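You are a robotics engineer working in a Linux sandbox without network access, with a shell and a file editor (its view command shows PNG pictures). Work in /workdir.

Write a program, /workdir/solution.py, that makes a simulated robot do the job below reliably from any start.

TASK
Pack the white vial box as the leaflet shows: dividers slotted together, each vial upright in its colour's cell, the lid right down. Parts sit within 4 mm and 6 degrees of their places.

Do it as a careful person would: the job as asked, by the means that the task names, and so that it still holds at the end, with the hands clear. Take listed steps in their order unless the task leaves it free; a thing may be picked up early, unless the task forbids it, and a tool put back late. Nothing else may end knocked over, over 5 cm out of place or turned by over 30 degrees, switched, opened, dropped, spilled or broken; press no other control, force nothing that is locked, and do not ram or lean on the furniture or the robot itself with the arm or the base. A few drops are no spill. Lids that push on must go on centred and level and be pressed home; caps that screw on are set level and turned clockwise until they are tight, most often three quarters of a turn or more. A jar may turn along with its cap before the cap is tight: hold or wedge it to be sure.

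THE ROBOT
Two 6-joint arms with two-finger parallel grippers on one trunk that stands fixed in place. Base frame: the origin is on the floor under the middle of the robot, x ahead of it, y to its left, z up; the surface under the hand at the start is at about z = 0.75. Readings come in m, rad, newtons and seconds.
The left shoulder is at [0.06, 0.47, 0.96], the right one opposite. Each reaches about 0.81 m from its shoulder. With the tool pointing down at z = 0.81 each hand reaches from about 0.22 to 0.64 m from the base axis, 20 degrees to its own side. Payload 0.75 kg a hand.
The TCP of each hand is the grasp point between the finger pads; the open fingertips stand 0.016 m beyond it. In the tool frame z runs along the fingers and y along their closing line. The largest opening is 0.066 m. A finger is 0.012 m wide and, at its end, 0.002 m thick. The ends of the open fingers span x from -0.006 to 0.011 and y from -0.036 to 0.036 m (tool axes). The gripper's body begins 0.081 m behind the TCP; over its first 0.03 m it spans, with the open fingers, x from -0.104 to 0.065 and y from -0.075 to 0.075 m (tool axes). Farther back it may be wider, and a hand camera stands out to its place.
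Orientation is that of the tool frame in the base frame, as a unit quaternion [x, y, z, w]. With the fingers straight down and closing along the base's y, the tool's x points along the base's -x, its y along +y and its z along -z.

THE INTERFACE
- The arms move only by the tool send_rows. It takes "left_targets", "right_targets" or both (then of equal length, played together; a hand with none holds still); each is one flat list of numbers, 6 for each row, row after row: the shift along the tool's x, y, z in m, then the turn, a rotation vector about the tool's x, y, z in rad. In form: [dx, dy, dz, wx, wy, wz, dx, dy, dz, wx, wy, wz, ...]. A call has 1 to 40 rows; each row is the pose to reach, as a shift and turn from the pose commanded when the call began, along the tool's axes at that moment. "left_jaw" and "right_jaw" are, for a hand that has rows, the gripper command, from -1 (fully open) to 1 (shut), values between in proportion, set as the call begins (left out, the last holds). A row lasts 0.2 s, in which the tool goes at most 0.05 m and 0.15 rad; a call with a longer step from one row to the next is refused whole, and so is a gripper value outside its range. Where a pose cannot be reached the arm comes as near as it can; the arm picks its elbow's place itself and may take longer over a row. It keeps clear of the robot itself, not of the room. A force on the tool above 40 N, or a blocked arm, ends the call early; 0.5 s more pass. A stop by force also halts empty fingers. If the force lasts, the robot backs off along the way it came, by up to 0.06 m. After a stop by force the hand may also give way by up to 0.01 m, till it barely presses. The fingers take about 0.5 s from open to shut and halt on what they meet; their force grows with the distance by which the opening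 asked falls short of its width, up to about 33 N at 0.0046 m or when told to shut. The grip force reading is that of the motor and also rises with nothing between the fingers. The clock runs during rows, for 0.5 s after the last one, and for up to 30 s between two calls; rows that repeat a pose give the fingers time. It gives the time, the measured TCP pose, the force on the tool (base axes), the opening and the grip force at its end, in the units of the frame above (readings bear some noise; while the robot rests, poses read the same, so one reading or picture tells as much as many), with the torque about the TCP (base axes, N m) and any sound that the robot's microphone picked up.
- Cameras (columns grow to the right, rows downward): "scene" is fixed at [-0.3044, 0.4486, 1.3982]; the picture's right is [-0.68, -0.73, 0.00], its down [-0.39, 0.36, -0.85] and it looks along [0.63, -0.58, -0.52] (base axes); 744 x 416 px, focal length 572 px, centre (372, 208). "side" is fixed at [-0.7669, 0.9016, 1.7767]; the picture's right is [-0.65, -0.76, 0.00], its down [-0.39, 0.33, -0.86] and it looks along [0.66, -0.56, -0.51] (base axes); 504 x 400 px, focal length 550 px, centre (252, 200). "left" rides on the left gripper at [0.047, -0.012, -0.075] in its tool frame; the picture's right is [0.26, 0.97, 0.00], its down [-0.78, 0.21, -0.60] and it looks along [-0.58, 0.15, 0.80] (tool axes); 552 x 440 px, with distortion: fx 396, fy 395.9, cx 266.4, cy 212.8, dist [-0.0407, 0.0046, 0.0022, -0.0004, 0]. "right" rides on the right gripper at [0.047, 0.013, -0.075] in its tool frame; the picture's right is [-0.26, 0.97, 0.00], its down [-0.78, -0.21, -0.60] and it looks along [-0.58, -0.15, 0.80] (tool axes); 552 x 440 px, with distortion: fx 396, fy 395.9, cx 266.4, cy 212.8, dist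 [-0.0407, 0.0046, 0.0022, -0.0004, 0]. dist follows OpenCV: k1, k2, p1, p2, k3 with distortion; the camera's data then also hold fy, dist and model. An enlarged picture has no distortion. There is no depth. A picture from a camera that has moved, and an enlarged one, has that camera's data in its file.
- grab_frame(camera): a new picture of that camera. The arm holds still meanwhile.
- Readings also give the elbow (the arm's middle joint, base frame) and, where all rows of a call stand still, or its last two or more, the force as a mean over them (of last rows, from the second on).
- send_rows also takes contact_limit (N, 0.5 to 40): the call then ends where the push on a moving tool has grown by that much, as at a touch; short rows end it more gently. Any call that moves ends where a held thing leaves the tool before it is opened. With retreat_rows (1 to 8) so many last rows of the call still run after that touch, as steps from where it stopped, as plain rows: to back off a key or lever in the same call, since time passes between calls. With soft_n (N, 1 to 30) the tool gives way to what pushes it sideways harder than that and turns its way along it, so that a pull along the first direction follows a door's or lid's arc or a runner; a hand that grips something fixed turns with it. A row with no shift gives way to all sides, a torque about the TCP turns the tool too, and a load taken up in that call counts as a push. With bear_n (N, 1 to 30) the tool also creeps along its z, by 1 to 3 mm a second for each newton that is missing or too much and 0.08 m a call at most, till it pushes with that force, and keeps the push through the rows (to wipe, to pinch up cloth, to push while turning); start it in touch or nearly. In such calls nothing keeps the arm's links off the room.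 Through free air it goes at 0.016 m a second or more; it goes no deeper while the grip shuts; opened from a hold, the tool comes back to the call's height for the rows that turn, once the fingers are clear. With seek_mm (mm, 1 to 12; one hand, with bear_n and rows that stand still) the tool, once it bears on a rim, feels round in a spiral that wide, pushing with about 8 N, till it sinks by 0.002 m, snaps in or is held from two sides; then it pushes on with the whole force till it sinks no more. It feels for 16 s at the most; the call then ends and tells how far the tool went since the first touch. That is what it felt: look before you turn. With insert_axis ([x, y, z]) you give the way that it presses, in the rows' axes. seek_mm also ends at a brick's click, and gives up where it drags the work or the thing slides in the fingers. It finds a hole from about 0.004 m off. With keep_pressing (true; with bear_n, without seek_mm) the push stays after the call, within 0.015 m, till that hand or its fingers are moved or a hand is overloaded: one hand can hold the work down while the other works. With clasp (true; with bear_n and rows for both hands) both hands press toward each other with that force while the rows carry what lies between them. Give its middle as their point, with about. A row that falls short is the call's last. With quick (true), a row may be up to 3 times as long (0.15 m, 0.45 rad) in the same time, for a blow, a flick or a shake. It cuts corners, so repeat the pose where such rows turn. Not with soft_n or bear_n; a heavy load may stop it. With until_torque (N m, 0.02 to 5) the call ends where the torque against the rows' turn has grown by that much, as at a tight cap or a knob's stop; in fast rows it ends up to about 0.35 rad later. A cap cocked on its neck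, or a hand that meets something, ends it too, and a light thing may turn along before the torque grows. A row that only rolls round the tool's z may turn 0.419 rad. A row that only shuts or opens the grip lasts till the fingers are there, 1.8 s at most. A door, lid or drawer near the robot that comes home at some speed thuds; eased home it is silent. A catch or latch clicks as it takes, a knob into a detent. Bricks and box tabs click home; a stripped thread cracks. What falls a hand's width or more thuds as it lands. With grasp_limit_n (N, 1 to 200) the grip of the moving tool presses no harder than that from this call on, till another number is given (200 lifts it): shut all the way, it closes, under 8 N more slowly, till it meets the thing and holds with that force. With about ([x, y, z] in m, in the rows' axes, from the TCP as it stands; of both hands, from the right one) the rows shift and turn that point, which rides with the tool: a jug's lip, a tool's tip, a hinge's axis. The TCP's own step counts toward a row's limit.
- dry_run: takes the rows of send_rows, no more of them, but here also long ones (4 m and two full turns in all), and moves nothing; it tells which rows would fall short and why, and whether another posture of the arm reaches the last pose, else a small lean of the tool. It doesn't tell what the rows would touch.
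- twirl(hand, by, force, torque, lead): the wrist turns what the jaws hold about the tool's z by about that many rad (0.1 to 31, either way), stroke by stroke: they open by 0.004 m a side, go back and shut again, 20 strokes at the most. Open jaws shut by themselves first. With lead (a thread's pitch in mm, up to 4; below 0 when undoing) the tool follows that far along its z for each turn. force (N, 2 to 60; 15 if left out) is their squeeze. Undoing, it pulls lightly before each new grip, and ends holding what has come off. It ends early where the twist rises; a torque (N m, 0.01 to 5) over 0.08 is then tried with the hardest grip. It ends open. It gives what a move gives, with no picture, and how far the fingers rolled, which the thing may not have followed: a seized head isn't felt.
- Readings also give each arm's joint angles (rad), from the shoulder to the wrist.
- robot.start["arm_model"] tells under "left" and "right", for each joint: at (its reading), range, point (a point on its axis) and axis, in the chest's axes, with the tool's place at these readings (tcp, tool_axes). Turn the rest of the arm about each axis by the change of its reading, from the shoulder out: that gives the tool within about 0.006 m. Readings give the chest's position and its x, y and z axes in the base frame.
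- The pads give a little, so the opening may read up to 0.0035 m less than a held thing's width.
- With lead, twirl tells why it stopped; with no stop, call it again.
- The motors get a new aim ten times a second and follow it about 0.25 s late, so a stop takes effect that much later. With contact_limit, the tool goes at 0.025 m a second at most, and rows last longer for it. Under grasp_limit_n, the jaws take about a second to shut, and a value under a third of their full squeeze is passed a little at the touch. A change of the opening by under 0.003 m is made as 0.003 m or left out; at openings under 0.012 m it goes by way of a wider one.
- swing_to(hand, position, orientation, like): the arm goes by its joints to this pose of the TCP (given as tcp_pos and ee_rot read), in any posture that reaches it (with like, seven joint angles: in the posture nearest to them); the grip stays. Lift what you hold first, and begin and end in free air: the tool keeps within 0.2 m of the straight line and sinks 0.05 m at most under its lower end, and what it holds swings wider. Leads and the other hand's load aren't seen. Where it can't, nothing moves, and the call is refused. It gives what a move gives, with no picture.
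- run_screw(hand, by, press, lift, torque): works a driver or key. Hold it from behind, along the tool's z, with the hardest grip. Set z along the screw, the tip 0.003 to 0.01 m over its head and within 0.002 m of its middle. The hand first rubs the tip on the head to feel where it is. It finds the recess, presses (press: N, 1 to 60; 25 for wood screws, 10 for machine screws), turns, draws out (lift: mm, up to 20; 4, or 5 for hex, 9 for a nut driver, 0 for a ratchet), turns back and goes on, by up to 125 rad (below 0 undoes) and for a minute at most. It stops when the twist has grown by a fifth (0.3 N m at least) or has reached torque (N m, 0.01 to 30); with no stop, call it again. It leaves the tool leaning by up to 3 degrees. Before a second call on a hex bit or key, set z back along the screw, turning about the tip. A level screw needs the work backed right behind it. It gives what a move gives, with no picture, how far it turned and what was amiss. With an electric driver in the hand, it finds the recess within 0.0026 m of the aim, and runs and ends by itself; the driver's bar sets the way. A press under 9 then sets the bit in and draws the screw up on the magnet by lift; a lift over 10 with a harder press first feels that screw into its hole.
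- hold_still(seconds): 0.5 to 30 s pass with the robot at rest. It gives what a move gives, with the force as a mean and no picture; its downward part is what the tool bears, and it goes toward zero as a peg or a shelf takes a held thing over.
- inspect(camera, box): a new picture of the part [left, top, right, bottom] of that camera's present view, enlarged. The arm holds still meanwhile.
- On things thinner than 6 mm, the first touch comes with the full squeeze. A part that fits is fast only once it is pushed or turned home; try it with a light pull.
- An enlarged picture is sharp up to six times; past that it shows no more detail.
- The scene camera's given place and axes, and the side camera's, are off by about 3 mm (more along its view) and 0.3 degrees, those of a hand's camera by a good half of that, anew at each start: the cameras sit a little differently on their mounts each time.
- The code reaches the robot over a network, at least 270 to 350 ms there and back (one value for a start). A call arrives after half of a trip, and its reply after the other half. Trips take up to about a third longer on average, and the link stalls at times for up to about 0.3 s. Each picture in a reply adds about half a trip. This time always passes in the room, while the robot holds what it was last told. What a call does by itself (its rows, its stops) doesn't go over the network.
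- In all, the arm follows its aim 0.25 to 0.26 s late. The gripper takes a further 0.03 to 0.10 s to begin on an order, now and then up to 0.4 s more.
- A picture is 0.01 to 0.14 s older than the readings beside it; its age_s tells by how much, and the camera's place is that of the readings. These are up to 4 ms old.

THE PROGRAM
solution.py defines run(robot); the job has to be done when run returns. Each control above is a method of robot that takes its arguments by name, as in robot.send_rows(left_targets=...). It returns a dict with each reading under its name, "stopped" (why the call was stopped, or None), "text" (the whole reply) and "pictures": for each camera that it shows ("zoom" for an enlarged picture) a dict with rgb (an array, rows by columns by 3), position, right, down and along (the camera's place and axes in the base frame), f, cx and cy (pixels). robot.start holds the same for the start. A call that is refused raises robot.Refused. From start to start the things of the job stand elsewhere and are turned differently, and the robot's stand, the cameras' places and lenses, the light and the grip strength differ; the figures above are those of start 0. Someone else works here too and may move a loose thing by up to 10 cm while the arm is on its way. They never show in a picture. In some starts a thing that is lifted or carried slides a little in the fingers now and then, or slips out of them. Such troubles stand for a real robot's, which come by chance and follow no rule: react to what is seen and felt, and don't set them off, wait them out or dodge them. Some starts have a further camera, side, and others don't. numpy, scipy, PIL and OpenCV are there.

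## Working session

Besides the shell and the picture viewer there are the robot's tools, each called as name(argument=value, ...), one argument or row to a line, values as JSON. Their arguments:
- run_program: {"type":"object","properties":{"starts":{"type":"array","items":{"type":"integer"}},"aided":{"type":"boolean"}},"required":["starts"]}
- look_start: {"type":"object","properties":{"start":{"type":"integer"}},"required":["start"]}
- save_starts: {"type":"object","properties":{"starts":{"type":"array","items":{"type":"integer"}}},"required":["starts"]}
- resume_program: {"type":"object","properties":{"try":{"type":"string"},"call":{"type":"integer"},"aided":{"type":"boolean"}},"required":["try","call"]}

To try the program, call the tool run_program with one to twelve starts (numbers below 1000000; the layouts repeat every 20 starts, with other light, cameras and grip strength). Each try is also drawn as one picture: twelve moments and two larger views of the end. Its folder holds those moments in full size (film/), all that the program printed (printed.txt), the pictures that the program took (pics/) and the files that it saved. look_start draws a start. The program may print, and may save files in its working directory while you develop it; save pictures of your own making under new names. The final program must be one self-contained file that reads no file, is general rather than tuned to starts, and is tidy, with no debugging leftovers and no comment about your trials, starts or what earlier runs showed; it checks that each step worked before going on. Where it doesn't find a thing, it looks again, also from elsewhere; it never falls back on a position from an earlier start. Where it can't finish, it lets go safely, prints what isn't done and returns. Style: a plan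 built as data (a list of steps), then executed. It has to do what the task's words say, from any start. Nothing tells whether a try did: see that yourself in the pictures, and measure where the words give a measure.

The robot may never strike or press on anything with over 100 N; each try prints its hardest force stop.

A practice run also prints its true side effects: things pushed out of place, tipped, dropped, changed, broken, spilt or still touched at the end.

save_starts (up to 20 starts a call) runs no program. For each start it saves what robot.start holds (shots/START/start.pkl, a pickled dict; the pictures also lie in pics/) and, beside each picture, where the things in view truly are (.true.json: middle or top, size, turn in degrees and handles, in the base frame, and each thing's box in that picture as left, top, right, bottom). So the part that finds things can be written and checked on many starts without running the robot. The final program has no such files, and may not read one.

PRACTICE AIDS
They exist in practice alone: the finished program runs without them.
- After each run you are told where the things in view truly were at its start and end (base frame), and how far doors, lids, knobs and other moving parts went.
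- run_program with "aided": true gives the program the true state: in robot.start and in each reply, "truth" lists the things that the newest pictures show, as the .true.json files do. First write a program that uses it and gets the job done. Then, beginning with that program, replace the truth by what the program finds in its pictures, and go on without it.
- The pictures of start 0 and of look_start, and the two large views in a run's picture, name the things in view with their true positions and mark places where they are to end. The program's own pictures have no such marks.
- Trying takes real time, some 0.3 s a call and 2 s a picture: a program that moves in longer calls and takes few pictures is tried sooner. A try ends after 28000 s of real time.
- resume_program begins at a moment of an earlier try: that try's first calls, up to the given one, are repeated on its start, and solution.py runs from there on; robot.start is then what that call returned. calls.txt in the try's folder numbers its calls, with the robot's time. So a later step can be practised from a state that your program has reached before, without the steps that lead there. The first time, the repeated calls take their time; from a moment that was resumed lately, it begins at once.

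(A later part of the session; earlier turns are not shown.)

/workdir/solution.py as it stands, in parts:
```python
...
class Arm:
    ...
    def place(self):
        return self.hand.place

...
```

```bash
cd /workdir && cat src/70_plan.py && cat src/65_steps.py
```

```text
# ---------------------------------------------------------------- the plan

ATTEMPTS = 8


def make_plan():
    """Each step is a name, the packer's method for it and that method's arguments."""
    plan = [(f"find the {name}", Packer.search, (find,)) for name, find in (
        ("box", Packer.calibrate_right), ("vial stand", Packer.calibrate_left), ("dividers", Packer.find_holder),
        ("lid", Packer.find_lid), ("vials", Packer.find_vials))]
    plan += [("draw the box near", Packer.draw_box_near, ()),
             ("long divider", Packer.set_divider, (LONG, shift(z=BOX.FLOOR * MM)))]
    plan += [(f"short divider {k + 1}", Packer.set_divider, (SHORT, shift(x, 0, BOX.FLOOR * MM) @ turn(z=np.pi / 2)))
             for k, x in enumerate((0, -PITCH, PITCH))]
    plan += [(f"{colour} vial {k + 1}", Packer.pack_vial, (colour, shift(*CELLS[2 * column + k])))
             for column, colour in enumerate(HUES) for k in range(2)]
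    return plan + [("dividers square", Packer.square_dividers, ()),
                   ("lid", Packer.close_box, (shift(z=BOX.SHOULDER * MM),)), ("hands clear", Packer.clear_away, ())]


def carry_out(packer, name, action, arguments):
    """Tries a step until it has worked, putting things in order after each failure."""
    for attempt in range(ATTEMPTS):
        for arm in packer.arms:
            arm.whim = 0.3 * max(attempt - 1, 0)
        try:
            if attempt:
                packer.recover()
            action(packer, *arguments)
            return True
        except Trouble as trouble:
            print(f"{name}: {trouble}")
    return False


def run(robot):
    packer, plan = Packer(robot), make_plan()
    for done, step in enumerate(plan):
        if not carry_out(packer, *step):
            packer.astray.clear()
            carry_out(packer, *plan[-1])
            print("Not done:", ", ".join(name for name, _, _ in plan[done:]))
            return
    print("The box is packed.")


# ---------------------------------------------------------------- the steps of the job

PITCH = 27 * MM        # between the box's cells
CELLS = np.array([((column - 1.5) * PITCH, row * PITCH, BOX.FLOOR * MM) for column in range(4) for row in (0.5, -0.5)])
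EASY_REACH = 0.535     # from the shoulder; within it the hand can be steered finely at any height over the box
FINGER_ROOM = np.array(list(itertools.product((-30, 0, 30), (-60, -35, 35, 60), [0]))) * MM    # beside a lying vial
GRAZING = 5 * MM       # how high the box is lifted to shift it along the table


class Packer(Handler):

    def recover(self):
        self.free_hands()
        self.find_astray()
        if self.vials:
            self.draw_box_near()
            covered = not self.carrier(self.lid) and clearance(self.lid.middle(), self.box) < 10 * MM
            if all(card.parent is self.box for card in self.dividers) and not covered:
                self.square_dividers()

    # the box

    def awkwardness(self, way=0):
        """How badly the box stands after a shift: beyond the right arm's easy reach, or close beside a lying vial."""
        stretch = np.linalg.norm((apply(self.box.world(), CELLS) + way - self.right.shoulder)[:, :2], axis=1).max()
        crowded = any(clearance(apply(vial.place, FINGER_ROOM) - way, self.box).min() == 0
                      for vial in self.on(None) if vial.shape is LYING)
        return 10 * max(stretch - EASY_REACH + 12 * MM, 0) + 0.4 * crowded

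    def way_for_box(self):
        """The best shift for the box, and how high it has to be lifted for it."""
        def free(way, lift):
            path = rim + way * (np.linspace(0, 1, 12)[:, None, None] if lift == GRAZING else 1)
            return (way[0] >= min(self.work_area()[0] + 0.01 - rim[:, 0].min(), 0)
                    and all(clearance(path, body).min() >= room for body, room in zip(others, least))
                    and (not arm or not way.any() or arm.effort(shift(*way + lift * UP) @ arm.place) < np.inf))

        rim, arm = self.box.outline()[::4], self.carrier(self.box)
        others = [body for body in self.on(None) if body is not self.box]
        least = [min(clearance(rim, body).min() - 2 * MM, 18 * MM) for body in others]
        ways = [np.array([x, y, 0]) / 100 for x in range(-22, 9) for y in range(-22, 9)]
        costs = [np.linalg.norm(way) + self.awkwardness(way) for way in ways]
        options = [(cost + lift, way, lift) for cost, way in zip(costs, ways) for lift in (GRAZING, OVERHEAD - TABLE)]
        return next((way, lift) for _, way, lift in sorted(options, key=lambda option: option[0]) if free(way, lift))

    def draw_box_near(self):
        """Moves the box to where the right hand works well; the left one begins if the right cannot take it."""
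        box = self.box
        for _ in self.arms:
            arm = self.carrier(box)
            if arm is None:
                if self.awkwardness() < 0.12 or np.linalg.norm(self.way_for_box()[0]) < 12 * MM:
                    return
                arm = self.right if self.easiest(self.right, box)[0] < np.inf else self.left
                self.put_aside(arm)
                self.grasp(arm, box)
            (way, lift), start = self.way_for_box(), levelled(box.world()) @ inv(box.place)
            arm.move(*(shift(*step) @ start for step in (lift * UP, way + lift * UP, way + GRAZING * UP)), pace=0.008)
            arm.move(shift(*way - 2 * MM * UP) @ start, pace=0.002)
            self.release(arm)
            self.sight_box(arm)

    def occupant(self, shape, seat):
        return next((body for body in self.on(self.box) if body.shape is shape
                     and np.linalg.norm((body.place - seat)[:2, 3]) < 8 * MM), None)

    def over(self, body):
        """A pose from which the right hand's camera sees the box and a thing in it."""
        goals = [shift(*body.middle()[:2], OVERHEAD + 0.04) @ way @ DOWN @ shift(0.01) for way in ANY_TURNS]
        return min(goals, key=lambda goal: self.right.effort(goal) + self.blindness(self.right, goal))

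    def check_seat(self, body, seat):
        """A thing that is not in its seat counts as loose again."""
        if np.linalg.norm((body.place - seat)[:3, 3]) > 3.5 * MM or lean(body.place) > 5 * DEG:
            body.attach(None)
            raise Trouble(f"{body} is not right in its place")
        body.place = seat @ turn(z=heading(inv(seat) @ body.place))

    # the dividers

    def set_divider(self, shape, seat):
        arm, card = self.right, self.occupant(shape, seat)
        if card is None:
            if not self.load(arm):
                cards = [card for card in self.dividers if card.shape is shape and card.parent is not self.box]
                self.pick(arm, min(cards, key=lambda card: (card.parent is self.holder, self.easiest(arm, card)[0])))
            card, turned = self.load(arm), self.bring(arm, seat, HALF_TURNS, NO_TURN)
            self.enter(arm, card, turned)
            self.release(arm, self.box)
            card.place = turned
        self.travel(arm, self.over(card), arm.OPEN)
        self.observe(arm, card, {self.box: spread(2.5, 1, 0.3, 2), card: spread(0.7, 2, 1.5, 1.5)}, self.on(self.box))
        self.check_seat(card, seat)

    def enter(self, arm, card, seat):
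        """Dips one corner into the box, slides it to the wall, levels the card and lowers it."""
        half, held, frame = card.shape.half, inv(card.place), self.box.place @ seat
        inward = frame[:3, 0] @ unit((arm.shoulder - frame[:3, 3]) * (1, 1, 0))
        end, slope, rim = np.copysign(1, inward), 0.5 - 0.15 * abs(inward), (BOX.TOP - BOX.FLOOR) * MM
        corner, foot = apply(card.place, (end * half, 0, 0)), card.place[:3, 3]

        def dipped(depth):
            return (frame @ shift(end * (half - 1.8 * MM + slope * depth), 0, rim - depth)
                    @ turn(y=end * 4 * MM / half) @ shift(-end * half) @ held)

        arm.settle(dipped(-3 * MM), corner, 1 * MM, end * frame[:3, 0])
        if self.descend(arm, [dipped(11 * MM)], corner) > 3.5 * MM:
            raise Trouble("the divider came down on the rim")
        pushed = apply(inv(frame), card.world()[:3, 3])[0]
        self.box.place = shift(*frame[:3, 0] * pushed) @ self.box.place
        arm.move(self.box.place @ seat @ shift(z=42 * MM) @ held, pace=0.003)
        fit([self.picture(arm, [self.box])], {self.box: spread(2, 0.3, 0.1, 2)}, self.on(self.box), [card])
        if evidence(self.box) < 0.25:
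            self.miss(self.box)
        stages = [self.box.place @ seat @ shift(z=height * MM) @ held for height in (33, 27, 19, 10, 1)]
        arm.move(stages[0], pace=0.003)
        short = self.descend(arm, stages[1:], foot)
        if short > 2.5 * MM:
            raise Trouble(f"the divider sticks {short / MM:.0f} mm above its place")

    def look_inside(self, arm, cards):
        """A picture down into the box along the short dividers, to which the box and its vials are fitted."""
        def cost(goal):
            effort = arm.effort(goal)
            return effort + sum(50 / (self.in_sight(arm, goal, card)[0] + 3) for card in cards if effort < np.inf)

        box, inside = self.box, self.on(self.box)
        from_camera = DOWN @ shift(*-arm.mount[:3, 3])
        goals = [shift(*apply(box.place, (0, y * MM, 0.22))) @ way @ turn(y=pitch * DEG) @ from_camera
                 for y in range(-90, 91, 30) for way in ANY_TURNS for pitch in (0, 20)]
        self.travel(arm, min(goals, key=cost), arm.OPEN)
        view, box.place = arm.look(box.corners()), levelled(box.place)
        fit([view], {box: spread(2, 0.3, 0.1, 2)}, hiding=inside)
        if evidence(box) < 0.3:
            self.miss(box)
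        for vial in (body for body in inside if body.shape is VIAL):
            fit([view], {vial: spread(1.3, 0.5, 0.5)}, hiding=[box, *inside], tries=16)
        return view

    def swing(self, view, card):
        """Fits a short divider by its top edge, and tells how far it has turned in its slot."""
        square = shift(round(card.place[0, 3] / PITCH) * PITCH, 0, BOX.FLOOR * MM) @ turn(z=np.pi / 2)
        guesses = [Body(CREST, square @ turn(z=yaw * DEG), self.box) for yaw in range(-12, 13, 4)]
        for guess in guesses:
            fit([view], {guess: spread((0, 1), yaw=2)}, hiding={self.box, *self.on(self.box)} - {card}, tries=16)
        best = max(guesses, key=lambda guess: guess.hits.sum())
        if evidence(best) < 0.15:
            raise Trouble("a short divider does not show in its place")
        card.place = best.place
        return heading(inv(square) @ card.place)

    def square_dividers(self):
        """Turns back the short dividers that have swung, each by a vial that it has pushed aside or else by itself."""
        arm, cards = self.right, [card for card in self.dividers if card.shape is SHORT]
        self.put_aside(arm)
        for _ in range(5):
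            view = self.look_inside(arm, cards)
            swing, card = max(((self.swing(view, card), card) for card in cards), key=lambda item: abs(item[0]))
            if abs(swing) < 4 * DEG:
                return
            corners = [np.array([-np.sign(swing), 1, 0]) * side for side in (1, -1)]
            pushed = [(self.occupant(VIAL, shift(*corner * PITCH / 2) @ card.place), corner) for corner in corners]
            body, corner = next(((vial, corner) for vial, corner in pushed if vial), (card, 0))
            self.grasp(arm, body)
            yaw = heading(inv(self.box.place) @ body.world()) - swing * (body is card)
            place = shift(*card.place[:3, 3] + np.array([12.7, 13.5, 0]) * MM * corner) @ turn(z=yaw)
            goal = self.box.place @ shift(z=1 * MM) @ place @ inv(body.place)
            arm.move(goal, pace=0.002)
            self.release(arm, self.box)
        raise Trouble("a short divider stays askew")

    # the vials

    def pack_vial(self, colour, seat):
        arm, vial = self.right, self.occupant(VIAL, seat)
        if vial is None:
            vial = self.fetch_vial(colour)
            offsets = [shift(x * MM, y * MM) for x, y in ((0, 0), (15, 15), (15, -15), (-15, 15), (-15, -15))]
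            turned = self.bring(arm, seat, DIAGONALS, offsets)
            goal, foot = self.box.place @ turned @ inv(vial.place), vial.place[:3, 3]
            arm.settle(shift(z=80 * MM) @ goal, foot)
            short = self.descend(arm, [shift(z=height * MM) @ goal for height in (68, 57, 44, 30, 15, 2)], foot)
            if short > 3.5 * MM:
                raise Trouble(f"the vial sticks {short / MM:.0f} mm above its place")
            self.release(arm, self.box)
            vial.place = turned
        self.travel(arm, self.over(vial), arm.OPEN)
        self.sight_box(arm)
        self.sight_vial(arm, vial)
        self.check_seat(vial, seat)

    def fetch_vial(self, colour):
        """Gets a vial upright into the right hand, if need be by way of the table and the left hand."""
        for relays in range(5):
            vial = self.load(self.right) or self.load(self.left) or self.take_vial(colour, 0.9 + 2 * relays)
            arm = self.carrier(vial)
            if vial.shape is LYING:
                self.turn_upright(arm, vial)
            if arm is self.right and lean(vial.place @ DOWN) < 9 * DEG:
                return vial
            self.put_within_reach(arm)
        raise Trouble(f"the right hand cannot get an upright hold on a {colour} vial")

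    def take_vial(self, colour, detour):
        """Picks up the easiest loose vial, first one astray in the box; the left hand's way counts as a detour."""
        def cost(arm, vial):
            in_box = clearance(vial.middle(), self.box) == 0
            return self.easiest(arm, vial)[0] + detour * (arm is self.left) - 20 * in_box

        options = [(arm, vial) for arm in self.arms for vial in self.on(None) if vial.colour == colour]
        if not options:
            raise Trouble(f"there is no {colour} vial left")
        arm, vial = min(options, key=lambda option: cost(*option))
        self.pick(arm, vial)
        return vial

    def turn_upright(self, arm, vial):
        """Lays a lying vial down with its cap toward the shoulder and takes it aslant, so that a roll stands it up."""
        def spots():
            points = self.free_points(0.03)[0][::2]
            for point in points[np.argsort(np.linalg.norm(points - vial.middle(), axis=1))]:
                facing = shift(*point) @ turn(z=np.arctan2(*(arm.shoulder - point)[1::-1]))
                for spot in (facing @ turn(z=yaw * DEG) for yaw in (15, -15, 35, -35)):
                    if self.has_room(LYING, spot):
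                        yield -sum(self.easiest(arm, vial, spot, tools=tools)[0] for tools in (None, [ASLANT])), spot

        if lean(vial.place @ DOWN) < 35 * DEG:
            spot = best_of(spots(), -np.inf, -0.9)
            if spot is None:
                raise Trouble("there is no room to stand the vial up")
            self.put(arm, spot)
            self.pick(arm, vial, [ASLANT])
        vial.shape, vial.place = VIAL, vial.place @ LYING.foot
        arm.move(shift(z=0.06) @ arm.place)

    # the lid

    def close_box(self, seat):
        arm = self.right
        if not self.occupant(LID, seat):
            self.fetch_lid(arm, seat)
            offsets = [shift(*way[:2, 0] * aside * MM, up * MM)
                       for way in ANY_TURNS for aside in (80, 105, 130) for up in (0, 45)]
            turned = self.bring(arm, seat, HALF_TURNS, offsets)
            goal, foot = self.box.place @ turned @ inv(self.lid.place), self.lid.place[:3, 3]
            arm.move(shift(z=75 * MM) @ goal)
            arm.settle(shift(z=50 * MM) @ goal, foot)
            short = self.descend(arm, [shift(z=height * MM) @ goal for height in (38, 27, 15, 7, 1)], foot)
            if short > 17 * MM:
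                raise Trouble(f"the lid sticks {short / MM:.0f} mm above its place")
            self.release(arm, self.box)
        self.press_lid(arm, seat)
        for view in self.circle(arm, self.box, 3, []):
            fit([view], {self.box: spread(2.5, 1, 0.3, 2), self.lid: spread(0.7, 3, 1.5, 0.7)})
            if evidence(self.lid) > 0.4:
                return self.check_seat(self.lid, seat)
        self.miss(self.lid)

    def fetch_lid(self, arm, seat):
        """Gets the lid into the hand; if that can only take it leaning, by way of a nearer place."""
        for _ in range(2):
            if not self.load(arm):
                self.pick(arm, self.lid)
            effort = self.easiest(arm, self.lid, self.box.place @ seat)[0]
            if lean(self.lid.place @ DOWN) < 18 * DEG and effort < np.inf:
                return
            self.put_within_reach(arm)
        raise Trouble("the lid cannot be brought to the box")

    def press_lid(self, arm, seat):
        """Presses the middle of the lid with the shut fingers, and feels how high it stays."""
        turned = seat @ turn(z=heading(inv(seat) @ self.lid.place))
        goal = self.box.place @ turned @ self.easiest(arm, self.lid, tools=[pinch(0, LID.TOP)])[1] @ pinch(0, LID.TOP)
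        high = max(self.lid.place[2, 3] - seat[2, 3], 0)
        self.travel(arm, shift(z=high + 30 * MM) @ goal, 0)
        arm.move(shift(z=high + 8 * MM) @ goal, pace=0.006)
        stages = [shift(z=height) @ goal for height in np.arange(-8 * MM, high + 3 * MM, 7 * MM)[::-1]]
        self.lid.place = shift(z=max(self.descend(arm, stages, TIPS) - 8 * MM, 0)) @ turned
        arm.move(shift(z=20 * MM) @ arm.place, pace=0.01)

    def clear_away(self):
        """Puts down what the hands hold, and takes them out of the way."""
        for arm in self.arms:
            self.put_aside(arm)
            self.withdraw(arm)
```

```bash
cd /workdir && cp -r src v/src_1910 && python3 - <<'E'
p='src/10_geometry.py'
s=open(p).read()
doc='''"""Packs the vial box: the long divider, three short ones, two vials of each colour, and the lid.

Things are found by fitting models of their edges to the pictures. The hand cameras are calibrated on the way, and
whatever a hand holds is measured in that hand's camera before it is set in its place. The plan is a list of steps
(see make_plan); each step checks its own result and is tried again, after things are put in order, if it fails.
"""
'''
if not s.startswith('"""'):
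    open(p,'w').write(doc+s)
E
python3 build.py dbg.py && python3 -c "import ast;ast.parse(open('solution.py').read())" && cat dbg.py | head -80
```

```text
# ---- development only: logs and overlays
import pickle, time, traceback
np.set_printoptions(precision=1, suppress=True, linewidth=200)
_LOG = open('log.txt', 'w'); _S = np.diag(spread(1, 1, 1, 1)); _N = [0]; _T = {'t': 0, 'calls': 0, 'packer': None, 'quiet': 0, 'pics': 0}
def log(*a): print(f"[{_T['calls']:3d} {_T['t']:5.0f}]", *a, file=_LOG, flush=True)
_NAMES = {BOX: 'box', HOLDER: 'holder', STAND: 'stand', LID: 'lid', VIAL: 'vial', LONG: 'long', SHORT: 'short', LYING: 'lying'}
def _draw(view, probes):
    if not hasattr(view, '_im'):
        _N[0] += 1; view._n = _N[0]
        view._im = np.clip(view.rgb[..., ::-1] * 170. / np.percentile(view.rgb, 90), 0, 255).astype(np.uint8).copy()
        self = _T['packer']
        state = [(_NAMES[b.shape], b.world(), b.colour, 'hand' if self.carrier(b) else _NAMES.get(b.parent and b.parent.shape), None) for b in self.things()]
        view._state = dict(state=state, hand=view.hand.place, mount=view.mount, gap=view.arm.gap, f=view.f, centre=view.centre, call=_T['calls'])
        pickle.dump(view._state, open(f'o{view._n:02d}.pkl', 'wb'))
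    for p in probes:
        if p.view is view:
            for u, h in zip(p.pixels * 16, p.hits):
                cv2.circle(view._im, (int(u[0]), int(u[1])), 22, (0, 255, 0) if h > .4 else (0, 0, 255), -1, cv2.LINE_AA, 4)
    cv2.imwrite(f'o{view._n:02d}.jpg', view._im)
_fit = fit
def fit(views, doubts, *a, **k):
    before = {b: b.place.copy() for b in doubts}
    if _T['quiet'] or not _T['packer']: return _fit(views, doubts, *a, **k)
    _draw(views[0], [])
    probes = _fit(views, doubts, *a, **k); _draw(views[0], probes)
    for b in doubts:
        held = _T['packer'].carrier(b)
        log(f'  o{views[0]._n:02d}', views[0].arm.side[0], _NAMES[b.shape], 'HELD' * bool(held), to_step(inv(before[b]) @ b.place) / _S, f'ev {evidence(b):.2f} weak {weakest(b):.2f} n', b.samples.round().astype(int))
    return probes
_search = Bench.search
def _s(self, find, last=None):
    _T['quiet'] += 1; log('SEARCH', find.__name__)
    try: _search(self, find, last)
    finally: _T['quiet'] -= 1
    if last or find.__name__ == 'find_vials':
        for b in self.things(): log('    ', _NAMES[b.shape], b.colour, (b.world()[:3, 3] * 1000), round(heading(b.world()) / DEG), round(evidence(b), 2))
Bench.search = _s
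_glide = Arm.glide
def glide(self, goal, point=(0, 0, 0), *a, **k):
    m = _glide(self, goal, point, *a, **k)
    log('  glide z', round(apply(self.place, point)[2] * 1000 - 750, 1), 'miss', m / MM, 'rot', to_step(inv(self.place) @ goal)[3:] / DEG, 'F', np.array(_T['last'][self.side + '_ft_force'])); return m
Arm.glide = glide
_grip = Arm.grip
def grip(self, gap, *a, **k):
    _grip(self, gap, *a, **k); log('  grip', self.side[0], round(gap * 1000, 1), '->', round(self.gap * 1000, 2), _T['last'][self.side + '_grasp_force'])
Arm.grip = grip
_move = Arm.move
def move(self, *goals, **k):
    _move(self, *goals, **k); log('  move', self.side[0], (goals[-1][:3, 3] * 1000).round(), 'lean', round(lean(goals[-1] @ DOWN) / DEG), 'miss', (goals[-1] - self.place)[:3, 3] / MM, to_step(inv(self.place) @ goals[-1])[3:] / DEG, 'gap', round(self.gap * 1000, 2))
Arm.move = move
_cs = Packer.check_seat
def check_seat(self, body, seat):
    log('SEAT', _NAMES[body.shape], (body.place - seat)[:3, 3] / MM, 'lean', round(lean(body.place) / DEG, 1), f'ev {evidence(body):.2f}'); _cs(self, body, seat)
Packer.check_seat = check_seat
class _Spy:
    def __init__(s, r): s.r = r; s.start = r.start; s.Refused = r.Refused
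    def __getattr__(s, n):
        def call(**k):
            r = getattr(s.r, n)(**k); _T['calls'] += 1; _T['t'] = r.get('time_s', _T['t'])
            if 'left_ft_force' in r: _T['last'] = r
            if r.get('stopped'): log('STOPPED', r['stopped'])
            for line in r['text'].splitlines():
                if any(w in line.lower() for w in ('sound', 'click', 'thud', 'heard')): log('SOUND', line[:200])
            return r
        return call
_run = run; _print = print
def print(*a, **k):
    if 'file' not in k: log('PRINT', *a)
    _print(*a, **k)
_co = carry_out
_FIELDS = ('offset', 'mount', 'plain_mount', 'aim', 'way', 'synced', 'joints', 'read', 'gap')
def _dump(P, name):
    T = P.things(); nodes = [P.left.hand, P.right.hand] + T
    pickle.dump(dict(call=_T['calls'], arms=[{k: getattr(a, k) for k in _FIELDS} for a in P.arms],
                     bodies=[(_NAMES[b.shape], b.place, b.parent and nodes.index(b.parent), b.colour, b.home[0] and nodes.index(b.home[0]), b.home[1]) for b in T]),
                open(f"state_{name.replace(' ', '_')}.pkl", 'wb'))
def _load(robot, folder, name):
    d = pickle.load(open(f"/workdir/runs/{folder}/state_{name.replace(' ', '_')}.pkl", 'rb'))
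    robot.start = pickle.load(open(f'/workdir/runs/{folder}/state0.pkl', 'rb')); P = Packer(robot); shapes = {v: k for k, v in _NAMES.items()}
    for a, f in zip(P.arms, d['arms']):
```

run_program(
  starts=[63,65,66,67,72,76,77,78,119,91,90,84],
)

```text
start 63: the program ran to its end; ended at 1121 s after 696 calls; force stops 0; side effects: none; picture: runs/041_start63/film.png
truly, at the start (base frame, m): white vial box middle [0.366, -0.039, 0.778], turned -94.0 degrees; long card divider middle [0.315, -0.268, 0.78], turned -96.0 degrees; short card divider middle [0.254, -0.216, 0.78], turned -96.0 degrees; short card divider middle [0.248, -0.281, 0.78], turned -96.0 degrees; short card divider middle [0.241, -0.347, 0.78], turned -96.0 degrees; white box lid middle [0.49, -0.211, 0.775], turned 91.0 degrees; red sealed vial middle [0.372, 0.215, 0.793], turned -90.0 degrees; red sealed vial middle [0.308, 0.165, 0.793], turned -90.0 degrees; yellow sealed vial middle [0.308, 0.265, 0.793], turned -90.0 degrees; yellow sealed vial middle [0.28, 0.029, 0.789], turned -179.0 degrees; green sealed vial middle [0.236, 0.064, 0.789], turned -6.0 degrees; green sealed vial middle [0.324, 0.372, 0.789], turned 143.0 degrees; blue sealed vial middle [0.372, 0.165, 0.793], turned -90.0 degrees; blue sealed vial middle [0.308, 0.215, 0.793], turned -90.0 degrees; vial cap middle [0.554, -0.143, 0.782], turned -90.0 degrees; vial cap middle [0.554, -0.1, 0.782], turned -90.0 degrees
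truly, at the end (base frame, m): white vial box middle [0.337, -0.085, 0.778], turned -94.0 degrees; short card divider middle [0.337, -0.085, 0.778], turned 176.0 degrees; short card divider middle [0.339, -0.058, 0.778], turned -5.0 degrees; white box lid middle [0.337, -0.085, 0.809], turned 86.0 degrees; red sealed vial middle [0.353, -0.045, 0.792], turned 162.0 degrees; red sealed vial middle [0.326, -0.043, 0.792], turned -119.0 degrees; yellow sealed vial middle [0.324, -0.071, 0.792], turned -158.0 degrees; yellow sealed vial middle [0.351, -0.072, 0.792], turned -150.0 degrees; green sealed vial middle [0.349, -0.099, 0.792], turned -14.0 degrees; green sealed vial middle [0.323, -0.096, 0.792], turned 165.0 degrees; blue sealed vial middle [0.321, -0.124, 0.792], turned -34.0 degrees; blue sealed vial middle [0.347, -0.127, 0.792], turned 140.0 degrees; divider holder middle [0.321, -0.289, 0.759], turned -96.0 degrees; vial stand middle [0.339, 0.191, 0.761], turned -90.0 degrees; headspace cap middle [0.555, -0.364, 0.821], turned -90.0 degrees; headspace cap middle [0.563, -0.312, 0.821], turned -90.0 degrees
The box is packed.

start 65: the program ran to its end; ended at 1200 s after 740 calls; force stops 0; side effects: none; picture: runs/041_start65/film.png
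truly, at the start (base frame, m): white vial box middle [0.42, -0.2, 0.778], turned -90.0 degrees; long card divider middle [0.362, -0.41, 0.78], turned -82.0 degrees; short card divider middle [0.291, -0.374, 0.78], turned -82.0 degrees; short card divider middle [0.301, -0.439, 0.78], turned -82.0 degrees; short card divider middle [0.31, -0.505, 0.78], turned -82.0 degrees; white box lid middle [0.493, -0.366, 0.78], turned 169.0 degrees; red sealed vial middle [0.422, 0.065, 0.793], turned -90.0 degrees; red sealed vial middle [0.358, 0.015, 0.793], turned -90.0 degrees; yellow sealed vial middle [0.358, 0.115, 0.793], turned -90.0 degrees; yellow sealed vial middle [0.301, -0.137, 0.789], turned 163.0 degrees; green sealed vial middle [0.358, -0.035, 0.793], turned -90.0 degrees; green sealed vial middle [0.422, 0.115, 0.793], turned -90.0 degrees; blue sealed vial middle [0.422, 0.015, 0.793], turned -90.0 degrees; blue sealed vial middle [0.358, 0.065, 0.793], turned -90.0 degrees; vial stand middle [0.39, 0.04, 0.761], turned -90.0 degrees; divider holder middle [0.375, -0.429, 0.759], turned -82.0 degrees
truly, at the end (base frame, m): white vial box middle [0.357, -0.12, 0.778], turned -158.0 degrees; long card divider middle [0.357, -0.119, 0.778], turned -158.0 degrees; short card divider middle [0.357, -0.12, 0.778], turned -70.0 degrees; short card divider middle [0.332, -0.13, 0.778], turned -71.0 degrees; short card divider middle [0.382, -0.109, 0.778], turned -68.0 degrees; white box lid middle [0.357, -0.119, 0.809], turned 22.0 degrees; red sealed vial middle [0.39, -0.091, 0.792], turned 167.0 degrees; red sealed vial middle [0.4, -0.117, 0.792], turned -154.0 degrees; yellow sealed vial middle [0.365, -0.102, 0.792], turned 137.0 degrees; yellow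 sealed vial middle [0.375, -0.127, 0.792], turned 10.0 degrees; green sealed vial middle [0.351, -0.137, 0.792], turned 177.0 degrees; green sealed vial middle [0.341, -0.111, 0.792], turned -136.0 degrees; blue sealed vial middle [0.313, -0.124, 0.792], turned 176.0 degrees; blue sealed vial middle [0.326, -0.147, 0.792], turned 147.0 degrees; divider holder middle [0.373, -0.429, 0.759], turned -82.0 degrees; headspace cap middle [0.605, -0.41, 0.821], turned -90.0 degrees
lid: the lid came down on something
lid: the box is not where it was
The box is packed.

start 66: the program ran to its end; ended at 1109 s after 715 calls; force stops 0; side effects: none; picture: runs/041_start66/film.png
truly, at the start (base frame, m): white vial box middle [0.419, -0.115, 0.778], turned -74.0 degrees; long card divider middle [0.381, -0.316, 0.78], turned -86.0 degrees; short card divider middle [0.313, -0.274, 0.78], turned -86.0 degrees; short card divider middle [0.318, -0.34, 0.78], turned -86.0 degrees; short card divider middle [0.322, -0.406, 0.78], turned -86.0 degrees; white box lid middle [0.509, -0.371, 0.78], turned -20.0 degrees; red sealed vial middle [0.422, 0.165, 0.793], turned -90.0 degrees; red sealed vial middle [0.358, 0.115, 0.793], turned -90.0 degrees; yellow sealed vial middle [0.358, 0.215, 0.793], turned -90.0 degrees; yellow sealed vial middle [0.422, 0.065, 0.793], turned -90.0 degrees; green sealed vial middle [0.402, -0.007, 0.789], turned 9.0 degrees; green sealed vial middle [0.285, 0.196, 0.789], turned -177.0 degrees; blue sealed vial middle [0.422, 0.115, 0.793], turned -90.0 degrees; blue sealed vial middle [0.358, 0.165, 0.793], turned -90.0 degrees; vial stand middle [0.39, 0.14, 0.761], turned -90.0 degrees; divider holder middle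 [0.392, -0.335, 0.759], turned -86.0 degrees
truly, at the end (base frame, m): white vial box middle [0.389, -0.129, 0.778], turned -73.0 degrees; short card divider middle [0.389, -0.129, 0.778], turned 16.0 degrees; short card divider middle [0.397, -0.155, 0.778], turned 17.0 degrees; short card divider middle [0.381, -0.103, 0.778], turned 16.0 degrees; white box lid middle [0.389, -0.128, 0.809], turned -73.0 degrees; red sealed vial middle [0.364, -0.094, 0.792], turned -103.0 degrees; red sealed vial middle [0.39, -0.088, 0.792], turned -168.0 degrees; yellow sealed vial middle [0.397, -0.113, 0.792], turned -117.0 degrees; yellow sealed vial middle [0.372, -0.12, 0.792], turned -157.0 degrees; green sealed vial middle [0.381, -0.146, 0.792], turned 5.0 degrees; green sealed vial middle [0.406, -0.138, 0.792], turned 166.0 degrees; blue sealed vial middle [0.414, -0.164, 0.792], turned -116.0 degrees; blue sealed vial middle [0.388, -0.172, 0.792], turned -136.0 degrees; divider holder middle [0.39, -0.336, 0.759], turned -86.0 degrees; vial stand middle [0.389, 0.141, 0.761], turned -90.0 degrees; headspace cap middle [0.605, -0.31, 0.821], turned -90.0 degrees
The box is packed.

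start 67: the program ran to its end; ended at 1167 s after 703 calls; force stops 0; side effects: none; picture: runs/041_start67/film.png
truly, at the start (base frame, m): white vial box middle [0.372, -0.061, 0.778], turned -79.0 degrees; long card divider middle [0.306, -0.267, 0.78], turned -86.0 degrees; short card divider middle [0.238, -0.226, 0.78], turned -86.0 degrees; short card divider middle [0.243, -0.292, 0.78], turned -86.0 degrees; short card divider middle [0.248, -0.358, 0.78], turned -86.0 degrees; white box lid middle [0.401, -0.243, 0.78], turned 23.0 degrees; red sealed vial middle [0.372, 0.215, 0.793], turned -90.0 degrees; red sealed vial middle [0.308, 0.165, 0.793], turned -90.0 degrees; yellow sealed vial middle [0.308, 0.265, 0.793], turned -90.0 degrees; yellow sealed vial middle [0.372, 0.115, 0.793], turned -90.0 degrees; green sealed vial middle [0.263, 0.05, 0.789], turned -52.0 degrees; green sealed vial middle [0.372, 0.265, 0.793], turned -90.0 degrees; blue sealed vial middle [0.372, 0.165, 0.793], turned -90.0 degrees; blue sealed vial middle [0.308, 0.215, 0.793], turned -90.0 degrees; vial stand middle [0.34, 0.19, 0.761], turned -90.0 degrees; vial cap middle [0.554, -0.1, 0.782], turned -90.0 degrees
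truly, at the end (base frame, m): white vial box middle [0.341, -0.095, 0.778], turned -78.0 degrees; short card divider middle [0.347, -0.123, 0.778], turned -168.0 degrees; short card divider middle [0.336, -0.069, 0.778], turned -169.0 degrees; white box lid middle [0.342, -0.095, 0.809], turned 102.0 degrees; red sealed vial middle [0.346, -0.053, 0.792], turned -112.0 degrees; red sealed vial middle [0.32, -0.059, 0.792], turned -163.0 degrees; yellow sealed vial middle [0.326, -0.085, 0.792], turned -164.0 degrees; yellow sealed vial middle [0.351, -0.081, 0.792], turned -103.0 degrees; green sealed vial middle [0.33, -0.112, 0.792], turned 6.0 degrees; green sealed vial middle [0.358, -0.106, 0.792], turned -163.0 degrees; blue sealed vial middle [0.363, -0.133, 0.792], turned 158.0 degrees; blue sealed vial middle [0.336, -0.138, 0.792], turned -123.0 degrees; divider holder middle [0.316, -0.287, 0.759], turned -86.0 degrees; vial stand middle [0.339, 0.191, 0.761], turned -90.0 degrees; headspace cap middle [0.555, -0.364, 0.821], turned -90.0 degrees; headspace cap middle [0.563, -0.312, 0.821], turned -90.0 degrees
The box is packed.

start 72: the program ran to its end; ended at 1095 s after 662 calls; force stops 0; side effects: none; picture: runs/041_start72/film.png
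truly, at the start (base frame, m): white vial box middle [0.419, -0.063, 0.778], turned -95.0 degrees; long card divider middle [0.383, -0.265, 0.78], turned -92.0 degrees; short card divider middle [0.319, -0.217, 0.78], turned -92.0 degrees; short card divider middle [0.317, -0.283, 0.78], turned -92.0 degrees; short card divider middle [0.315, -0.349, 0.78], turned -92.0 degrees; white box lid middle [0.531, -0.299, 0.779], turned -107.0 degrees; red sealed vial middle [0.422, 0.215, 0.793], turned -90.0 degrees; red sealed vial middle [0.358, 0.165, 0.793], turned -90.0 degrees; yellow sealed vial middle [0.358, 0.265, 0.793], turned -90.0 degrees; yellow sealed vial middle [0.413, 0.059, 0.789], turned 67.0 degrees; green sealed vial middle [0.235, -0.028, 0.789], turned -139.0 degrees; green sealed vial middle [0.422, 0.265, 0.793], turned -90.0 degrees; blue sealed vial middle [0.422, 0.165, 0.793], turned -90.0 degrees; blue sealed vial middle [0.358, 0.215, 0.793], turned -90.0 degrees; vial stand middle [0.39, 0.19, 0.761], turned -90.0 degrees; vial box leaflet middle [0.611, 0.232, 0.883], turned -90.0 degrees
truly, at the end (base frame, m): white vial box middle [0.358, -0.106, 0.778], turned -93.0 degrees; long card divider middle [0.358, -0.106, 0.778], turned -93.0 degrees; short card divider middle [0.356, -0.133, 0.778], turned -4.0 degrees; short card divider middle [0.36, -0.079, 0.778], turned -4.0 degrees; white box lid middle [0.358, -0.106, 0.809], turned -94.0 degrees; red sealed vial middle [0.375, -0.066, 0.792], turned -155.0 degrees; red sealed vial middle [0.347, -0.064, 0.792], turned -179.0 degrees; yellow sealed vial middle [0.372, -0.094, 0.792], turned -18.0 degrees; yellow sealed vial middle [0.345, -0.093, 0.792], turned -2.0 degrees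; green sealed vial middle [0.343, -0.119, 0.792], turned -69.0 degrees; blue sealed vial middle [0.343, -0.146, 0.792], turned -48.0 degrees; blue sealed vial middle [0.369, -0.147, 0.792], turned 142.0 degrees; divider holder middle [0.39, -0.285, 0.759], turned -92.0 degrees; vial stand middle [0.39, 0.19, 0.761], turned -90.0 degrees; headspace cap middle [0.605, -0.364, 0.821], turned -90.0 degrees; headspace cap middle [0.613, -0.312, 0.821], turned -90.0 degrees
The box is packed.

start 76: the program ran to its end; ended at 1131 s after 699 calls; force stops 0; side effects: none; picture: runs/041_start76/film.png
truly, at the start (base frame, m): white vial box middle [0.369, -0.025, 0.778], turned -75.0 degrees; long card divider middle [0.308, -0.22, 0.78], turned -97.0 degrees; short card divider middle [0.249, -0.167, 0.78], turned -97.0 degrees; short card divider middle [0.241, -0.233, 0.78], turned -97.0 degrees; short card divider middle [0.234, -0.298, 0.78], turned -97.0 degrees; white box lid middle [0.434, -0.291, 0.779], turned 98.0 degrees; red sealed vial middle [0.372, 0.265, 0.793], turned -90.0 degrees; red sealed vial middle [0.308, 0.215, 0.793], turned -90.0 degrees; yellow sealed vial middle [0.308, 0.315, 0.793], turned -90.0 degrees; yellow sealed vial middle [0.372, 0.165, 0.793], turned -90.0 degrees; green sealed vial middle [0.229, 0.015, 0.789], turned 134.0 degrees; green sealed vial middle [0.348, 0.381, 0.789], turned 130.0 degrees; blue sealed vial middle [0.372, 0.215, 0.793], turned -90.0 degrees; blue sealed vial middle [0.308, 0.265, 0.793], turned -90.0 degrees; vial stand middle [0.34, 0.24, 0.761], turned -90.0 degrees; vial box leaflet middle [0.573, 0.285, 0.883], turned -81.0 degrees
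truly, at the end (base frame, m): white vial box middle [0.307, -0.061, 0.778], turned -76.0 degrees; long card divider middle [0.307, -0.061, 0.778], turned -76.0 degrees; short card divider middle [0.306, -0.061, 0.778], turned -166.0 degrees; short card divider middle [0.3, -0.035, 0.778], turned -166.0 degrees; short card divider middle [0.313, -0.087, 0.778], turned -165.0 degrees; white box lid middle [0.306, -0.06, 0.809], turned 104.0 degrees; red sealed vial middle [0.284, -0.025, 0.792], turned 180.0 degrees; red sealed vial middle [0.309, -0.019, 0.792], turned -110.0 degrees; yellow sealed vial middle [0.316, -0.045, 0.792], turned -140.0 degrees; yellow sealed vial middle [0.291, -0.051, 0.792], turned -161.0 degrees; green sealed vial middle [0.323, -0.071, 0.792], turned 103.0 degrees; green sealed vial middle [0.297, -0.077, 0.792], turned 129.0 degrees; blue sealed vial middle [0.33, -0.096, 0.792], turned 160.0 degrees; blue sealed vial middle [0.303, -0.103, 0.792], turned -70.0 degrees; vial stand middle [0.339, 0.24, 0.761], turned -90.0 degrees; divider holder middle [0.314, -0.241, 0.759], turned -97.0 degrees
The box is packed.

start 77: the program ran to its end; ended at 1297 s after 782 calls; force stops 0; side effects: none; picture: runs/041_start77/film.png
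truly, at the start (base frame, m): white vial box middle [0.418, -0.049, 0.778], turned -86.0 degrees; long card divider middle [0.356, -0.273, 0.78], turned -104.0 degrees; short card divider middle [0.304, -0.213, 0.78], turned -104.0 degrees; short card divider middle [0.288, -0.277, 0.78], turned -104.0 degrees; short card divider middle [0.272, -0.341, 0.78], turned -104.0 degrees; white box lid middle [0.48, -0.353, 0.779], turned 69.0 degrees; red sealed vial middle [0.422, 0.215, 0.793], turned -90.0 degrees; red sealed vial middle [0.358, 0.165, 0.793], turned -90.0 degrees; yellow sealed vial middle [0.358, 0.265, 0.793], turned -90.0 degrees; yellow sealed vial middle [0.422, 0.115, 0.793], turned -90.0 degrees; green sealed vial middle [0.359, 0.055, 0.789], turned 33.0 degrees; green sealed vial middle [0.422, 0.265, 0.793], turned -90.0 degrees; blue sealed vial middle [0.422, 0.165, 0.793], turned -90.0 degrees; blue sealed vial middle [0.358, 0.215, 0.793], turned -90.0 degrees; vial stand middle [0.39, 0.19, 0.761], turned -90.0 degrees; divider holder middle [0.361, -0.295, 0.759], turned -104.0 degrees
truly, at the end (base frame, m): white vial box middle [0.359, -0.092, 0.778], turned -84.0 degrees; long card divider middle [0.359, -0.092, 0.778], turned -84.0 degrees; short card divider middle [0.359, -0.092, 0.778], turned -174.0 degrees; short card divider middle [0.357, -0.065, 0.778], turned 9.0 degrees; short card divider middle [0.362, -0.118, 0.778], turned 5.0 degrees; white box lid middle [0.36, -0.093, 0.809], turned 95.0 degrees; red sealed vial middle [0.342, -0.053, 0.792], turned -150.0 degrees; red sealed vial middle [0.368, -0.05, 0.792], turned -170.0 degrees; yellow sealed vial middle [0.345, -0.079, 0.792], turned -149.0 degrees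; yellow sealed vial middle [0.372, -0.077, 0.792], turned -170.0 degrees; green sealed vial middle [0.346, -0.107, 0.792], turned -6.0 degrees; green sealed vial middle [0.374, -0.103, 0.792], turned -129.0 degrees; blue sealed vial middle [0.349, -0.134, 0.792], turned -131.0 degrees; blue sealed vial middle [0.376, -0.131, 0.792], turned -130.0 degrees; divider holder middle [0.359, -0.295, 0.759], turned -104.0 degrees; vial stand middle [0.389, 0.191, 0.761], turned -90.0 degrees
The box is packed.

start 78: the program ran to its end; ended at 1081 s after 674 calls; force stops 0; side effects: none; picture: runs/041_start78/film.png
truly, at the start (base frame, m): white vial box middle [0.367, -0.148, 0.778], turned -91.0 degrees; long card divider middle [0.304, -0.363, 0.78], turned -85.0 degrees; short card divider middle [0.235, -0.322, 0.78], turned -85.0 degrees; short card divider middle [0.241, -0.388, 0.78], turned -85.0 degrees; short card divider middle [0.247, -0.454, 0.78], turned -85.0 degrees; white box lid middle [0.405, -0.352, 0.78], turned -156.0 degrees; red sealed vial middle [0.371, 0.107, 0.793], turned -92.0 degrees; red sealed vial middle [0.305, 0.06, 0.793], turned -92.0 degrees; yellow sealed vial middle [0.309, 0.159, 0.793], turned -92.0 degrees; yellow sealed vial middle [0.368, 0.007, 0.793], turned -92.0 degrees; green sealed vial middle [0.304, -0.054, 0.789], turned 56.0 degrees; green sealed vial middle [0.373, 0.225, 0.789], turned 154.0 degrees; blue sealed vial middle [0.369, 0.057, 0.793], turned -92.0 degrees; blue sealed vial middle [0.307, 0.109, 0.793], turned -92.0 degrees; headspace cap middle [0.555, -0.36, 0.821], turned -90.0 degrees; vial stand middle [0.338, 0.083, 0.761], turned -92.0 degrees
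truly, at the end (base frame, m): white vial box middle [0.36, -0.151, 0.778], turned -90.0 degrees; long card divider middle [0.361, -0.151, 0.778], turned -90.0 degrees; short card divider middle [0.361, -0.178, 0.778], turned -1.0 degrees; short card divider middle [0.361, -0.151, 0.778], turned -1.0 degrees; short card divider middle [0.361, -0.124, 0.778], turned -1.0 degrees; white box lid middle [0.361, -0.152, 0.809], turned -90.0 degrees; red sealed vial middle [0.374, -0.11, 0.792], turned 150.0 degrees; red sealed vial middle [0.347, -0.111, 0.792], turned -177.0 degrees; yellow sealed vial middle [0.374, -0.138, 0.792], turned 165.0 degrees; yellow sealed vial middle [0.347, -0.137, 0.792], turned -59.0 degrees; green sealed vial middle [0.375, -0.165, 0.792], turned -29.0 degrees; green sealed vial middle [0.347, -0.164, 0.792], turned 179.0 degrees; blue sealed vial middle [0.374, -0.192, 0.792], turned 163.0 degrees; blue sealed vial middle [0.347, -0.192, 0.792], turned -47.0 degrees; divider holder middle [0.317, -0.381, 0.759], turned -85.0 degrees; headspace cap middle [0.555, -0.36, 0.821], turned -90.0 degrees
The box is packed.

start 119: the program ran to its end; ended at 1148 s after 716 calls; force stops 0; side effects: none; picture: runs/041_start119/film.png
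truly, at the start (base frame, m): white vial box middle [0.375, -0.097, 0.778], turned -80.0 degrees; long card divider middle [0.308, -0.313, 0.78], turned -95.0 degrees; short card divider middle [0.247, -0.261, 0.78], turned -95.0 degrees; short card divider middle [0.241, -0.327, 0.78], turned -95.0 degrees; short card divider middle [0.235, -0.392, 0.78], turned -95.0 degrees; white box lid middle [0.426, -0.298, 0.78], turned 97.0 degrees; red sealed vial middle [0.372, 0.165, 0.793], turned -90.0 degrees; red sealed vial middle [0.308, 0.115, 0.793], turned -90.0 degrees; yellow sealed vial middle [0.308, 0.215, 0.793], turned -90.0 degrees; yellow sealed vial middle [0.372, 0.065, 0.793], turned -90.0 degrees; green sealed vial middle [0.301, -0.094, 0.761], turned 98.0 degrees; green sealed vial middle [0.345, 0.252, 0.789], turned -84.0 degrees; blue sealed vial middle [0.372, 0.115, 0.793], turned -90.0 degrees; blue sealed vial middle [0.308, 0.165, 0.793], turned -90.0 degrees; vial stand middle [0.34, 0.14, 0.761], turned -90.0 degrees; headspace cap middle [0.555, -0.31, 0.821], turned -90.0 degrees
truly, at the end (base frame, m): white vial box middle [0.37, -0.101, 0.778], turned -81.0 degrees; long card divider middle [0.371, -0.101, 0.778], turned -81.0 degrees; short card divider middle [0.37, -0.101, 0.778], turned 9.0 degrees; short card divider middle [0.366, -0.075, 0.778], turned 9.0 degrees; short card divider middle [0.375, -0.128, 0.778], turned 9.0 degrees; white box lid middle [0.371, -0.1, 0.809], turned 99.0 degrees; red sealed vial middle [0.351, -0.064, 0.792], turned -107.0 degrees; red sealed vial middle [0.378, -0.058, 0.792], turned -145.0 degrees; yellow sealed vial middle [0.382, -0.086, 0.792], turned -117.0 degrees; yellow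 sealed vial middle [0.355, -0.09, 0.792], turned -126.0 degrees; green sealed vial middle [0.387, -0.111, 0.792], turned 108.0 degrees; green sealed vial middle [0.36, -0.117, 0.792], turned -111.0 degrees; blue sealed vial middle [0.391, -0.139, 0.792], turned -126.0 degrees; blue sealed vial middle [0.364, -0.144, 0.792], turned -126.0 degrees; divider holder middle [0.315, -0.334, 0.759], turned -96.0 degrees; vial stand middle [0.339, 0.142, 0.761], turned -90.0 degrees
The box is packed.

start 91: the program ran to its end; ended at 1321 s after 819 calls; force stops 0; side effects: none; picture: runs/041_start91/film.png
truly, at the start (base frame, m): white vial box middle [0.471, -0.011, 0.778], turned -96.0 degrees; long card divider middle [0.414, -0.227, 0.78], turned -98.0 degrees; short card divider middle [0.357, -0.172, 0.78], turned -98.0 degrees; short card divider middle [0.347, -0.237, 0.78], turned -98.0 degrees; short card divider middle [0.338, -0.302, 0.78], turned -98.0 degrees; white box lid middle [0.547, -0.18, 0.779], turned 35.0 degrees; red sealed vial middle [0.472, 0.265, 0.793], turned -90.0 degrees; red sealed vial middle [0.408, 0.215, 0.793], turned -90.0 degrees; yellow sealed vial middle [0.408, 0.315, 0.793], turned -90.0 degrees; yellow sealed vial middle [0.472, 0.165, 0.793], turned -90.0 degrees; green sealed vial middle [0.436, 0.124, 0.789], turned -113.0 degrees; green sealed vial middle [0.475, 0.44, 0.789], turned 3.0 degrees; blue sealed vial middle [0.472, 0.215, 0.793], turned -90.0 degrees; blue sealed vial middle [0.408, 0.265, 0.793], turned -90.0 degrees; vial stand middle [0.44, 0.24, 0.761], turned -90.0 degrees; divider holder middle [0.421, -0.248, 0.759], turned -98.0 degrees
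truly, at the end (base frame, m): white vial box middle [0.293, -0.049, 0.778], turned -97.0 degrees; long card divider middle [0.294, -0.049, 0.778], turned 84.0 degrees; short card divider middle [0.293, -0.049, 0.778], turned -7.0 degrees; short card divider middle [0.29, -0.076, 0.778], turned -7.0 degrees; short card divider middle [0.297, -0.023, 0.778], turned -6.0 degrees; white box lid middle [0.294, -0.049, 0.809], turned 84.0 degrees; red sealed vial middle [0.284, -0.008, 0.792], turned 159.0 degrees; red sealed vial middle [0.311, -0.01, 0.792], turned 179.0 degrees; yellow sealed vial middle [0.308, -0.037, 0.792], turned -9.0 degrees; yellow sealed vial middle [0.281, -0.034, 0.792], turned -91.0 degrees; green sealed vial middle [0.305, -0.064, 0.792], turned 142.0 degrees; green sealed vial middle [0.277, -0.061, 0.792], turned -48.0 degrees; blue sealed vial middle [0.274, -0.087, 0.792], turned -31.0 degrees; blue sealed vial middle [0.301, -0.09, 0.792], turned -122.0 degrees; divider holder middle [0.419, -0.248, 0.759], turned -98.0 degrees; vial stand middle [0.439, 0.24, 0.761], turned -90.0 degrees
The box is packed.

start 90: the program ran to its end; ended at 1122 s after 700 calls; force stops 0; side effects: none; picture: runs/041_start90/film.png
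truly, at the start (base frame, m): white vial box middle [0.368, 0.0, 0.778], turned -108.0 degrees; long card divider middle [0.336, -0.219, 0.78], turned -85.0 degrees; short card divider middle [0.267, -0.18, 0.78], turned -85.0 degrees; short card divider middle [0.274, -0.245, 0.78], turned -85.0 degrees; short card divider middle [0.28, -0.311, 0.78], turned -85.0 degrees; white box lid middle [0.464, -0.231, 0.78], turned 33.0 degrees; red sealed vial middle [0.372, 0.265, 0.793], turned -90.0 degrees; red sealed vial middle [0.308, 0.215, 0.793], turned -90.0 degrees; yellow sealed vial middle [0.308, 0.315, 0.793], turned -90.0 degrees; yellow sealed vial middle [0.372, 0.165, 0.793], turned -90.0 degrees; green sealed vial middle [0.279, 0.109, 0.789], turned -152.0 degrees; green sealed vial middle [0.369, 0.354, 0.789], turned 104.0 degrees; blue sealed vial middle [0.372, 0.215, 0.793], turned -90.0 degrees; blue sealed vial middle [0.308, 0.265, 0.793], turned -90.0 degrees; divider holder middle [0.348, -0.238, 0.759], turned -85.0 degrees; vial box leaflet middle [0.599, 0.244, 0.883], turned -100.0 degrees
truly, at the end (base frame, m): white vial box middle [0.293, -0.05, 0.778], turned -106.0 degrees; long card divider middle [0.293, -0.05, 0.778], turned -106.0 degrees; short card divider middle [0.293, -0.05, 0.778], turned -17.0 degrees; short card divider middle [0.286, -0.075, 0.778], turned -17.0 degrees; white box lid middle [0.293, -0.05, 0.809], turned 75.0 degrees; red sealed vial middle [0.291, -0.008, 0.792], turned -101.0 degrees; red sealed vial middle [0.315, -0.015, 0.792], turned 179.0 degrees; yellow sealed vial middle [0.309, -0.04, 0.792], turned -111.0 degrees; yellow sealed vial middle [0.282, -0.033, 0.792], turned -110.0 degrees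; green sealed vial middle [0.301, -0.067, 0.792], turned -163.0 degrees; green sealed vial middle [0.275, -0.059, 0.792], turned 73.0 degrees; blue sealed vial middle [0.294, -0.092, 0.792], turned 149.0 degrees; blue sealed vial middle [0.268, -0.085, 0.792], turned -151.0 degrees; vial stand middle [0.338, 0.241, 0.761], turned -90.0 degrees; divider holder middle [0.348, -0.238, 0.759], turned -84.0 degrees; headspace cap middle [0.555, -0.314, 0.821], turned -90.0 degrees
The box is packed.

start 84: the program ran to its end; ended at 1136 s after 713 calls; force stops 0; side effects: none; picture: runs/041_start84/film.png
truly, at the start (base frame, m): white vial box middle [0.367, -0.06, 0.778], turned -107.0 degrees; long card divider middle [0.322, -0.275, 0.78], turned -84.0 degrees; short card divider middle [0.253, -0.235, 0.78], turned -84.0 degrees; short card divider middle [0.26, -0.301, 0.78], turned -84.0 degrees; short card divider middle [0.266, -0.367, 0.78], turned -84.0 degrees; white box lid middle [0.422, -0.276, 0.78], turned -106.0 degrees; red sealed vial middle [0.372, 0.215, 0.793], turned -90.0 degrees; red sealed vial middle [0.308, 0.165, 0.793], turned -90.0 degrees; yellow sealed vial middle [0.308, 0.265, 0.793], turned -90.0 degrees; yellow sealed vial middle [0.306, 0.04, 0.789], turned 103.0 degrees; green sealed vial middle [0.308, 0.115, 0.793], turned -90.0 degrees; green sealed vial middle [0.35, 0.366, 0.789], turned -157.0 degrees; blue sealed vial middle [0.372, 0.165, 0.793], turned -90.0 degrees; blue sealed vial middle [0.308, 0.215, 0.793], turned -90.0 degrees; vial stand middle [0.34, 0.19, 0.761], turned -90.0 degrees; divider holder middle [0.334, -0.294, 0.759], turned -84.0 degrees
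truly, at the end (base frame, m): white vial box middle [0.352, -0.095, 0.778], turned -108.0 degrees; short card divider middle [0.344, -0.12, 0.778], turned -18.0 degrees; short card divider middle [0.361, -0.069, 0.778], turned -17.0 degrees; white box lid middle [0.353, -0.095, 0.809], turned -108.0 degrees; red sealed vial middle [0.376, -0.06, 0.792], turned -171.0 degrees; red sealed vial middle [0.351, -0.053, 0.792], turned -172.0 degrees; yellow sealed vial middle [0.343, -0.078, 0.792], turned 117.0 degrees; yellow sealed vial middle [0.369, -0.086, 0.792], turned 1.0 degrees; green sealed vial middle [0.336, -0.104, 0.792], turned -42.0 degrees; green sealed vial middle [0.36, -0.113, 0.792], turned -95.0 degrees; blue sealed vial middle [0.328, -0.129, 0.792], turned -123.0 degrees; blue sealed vial middle [0.353, -0.137, 0.792], turned -123.0 degrees; divider holder middle [0.333, -0.294, 0.759], turned -84.0 degrees; vial stand middle [0.338, 0.192, 0.761], turned -90.0 degrees; headspace cap middle [0.555, -0.364, 0.821], turned -90.0 degrees; headspace cap middle [0.563, -0.312, 0.821], turned -90.0 degrees
The box is packed.
```

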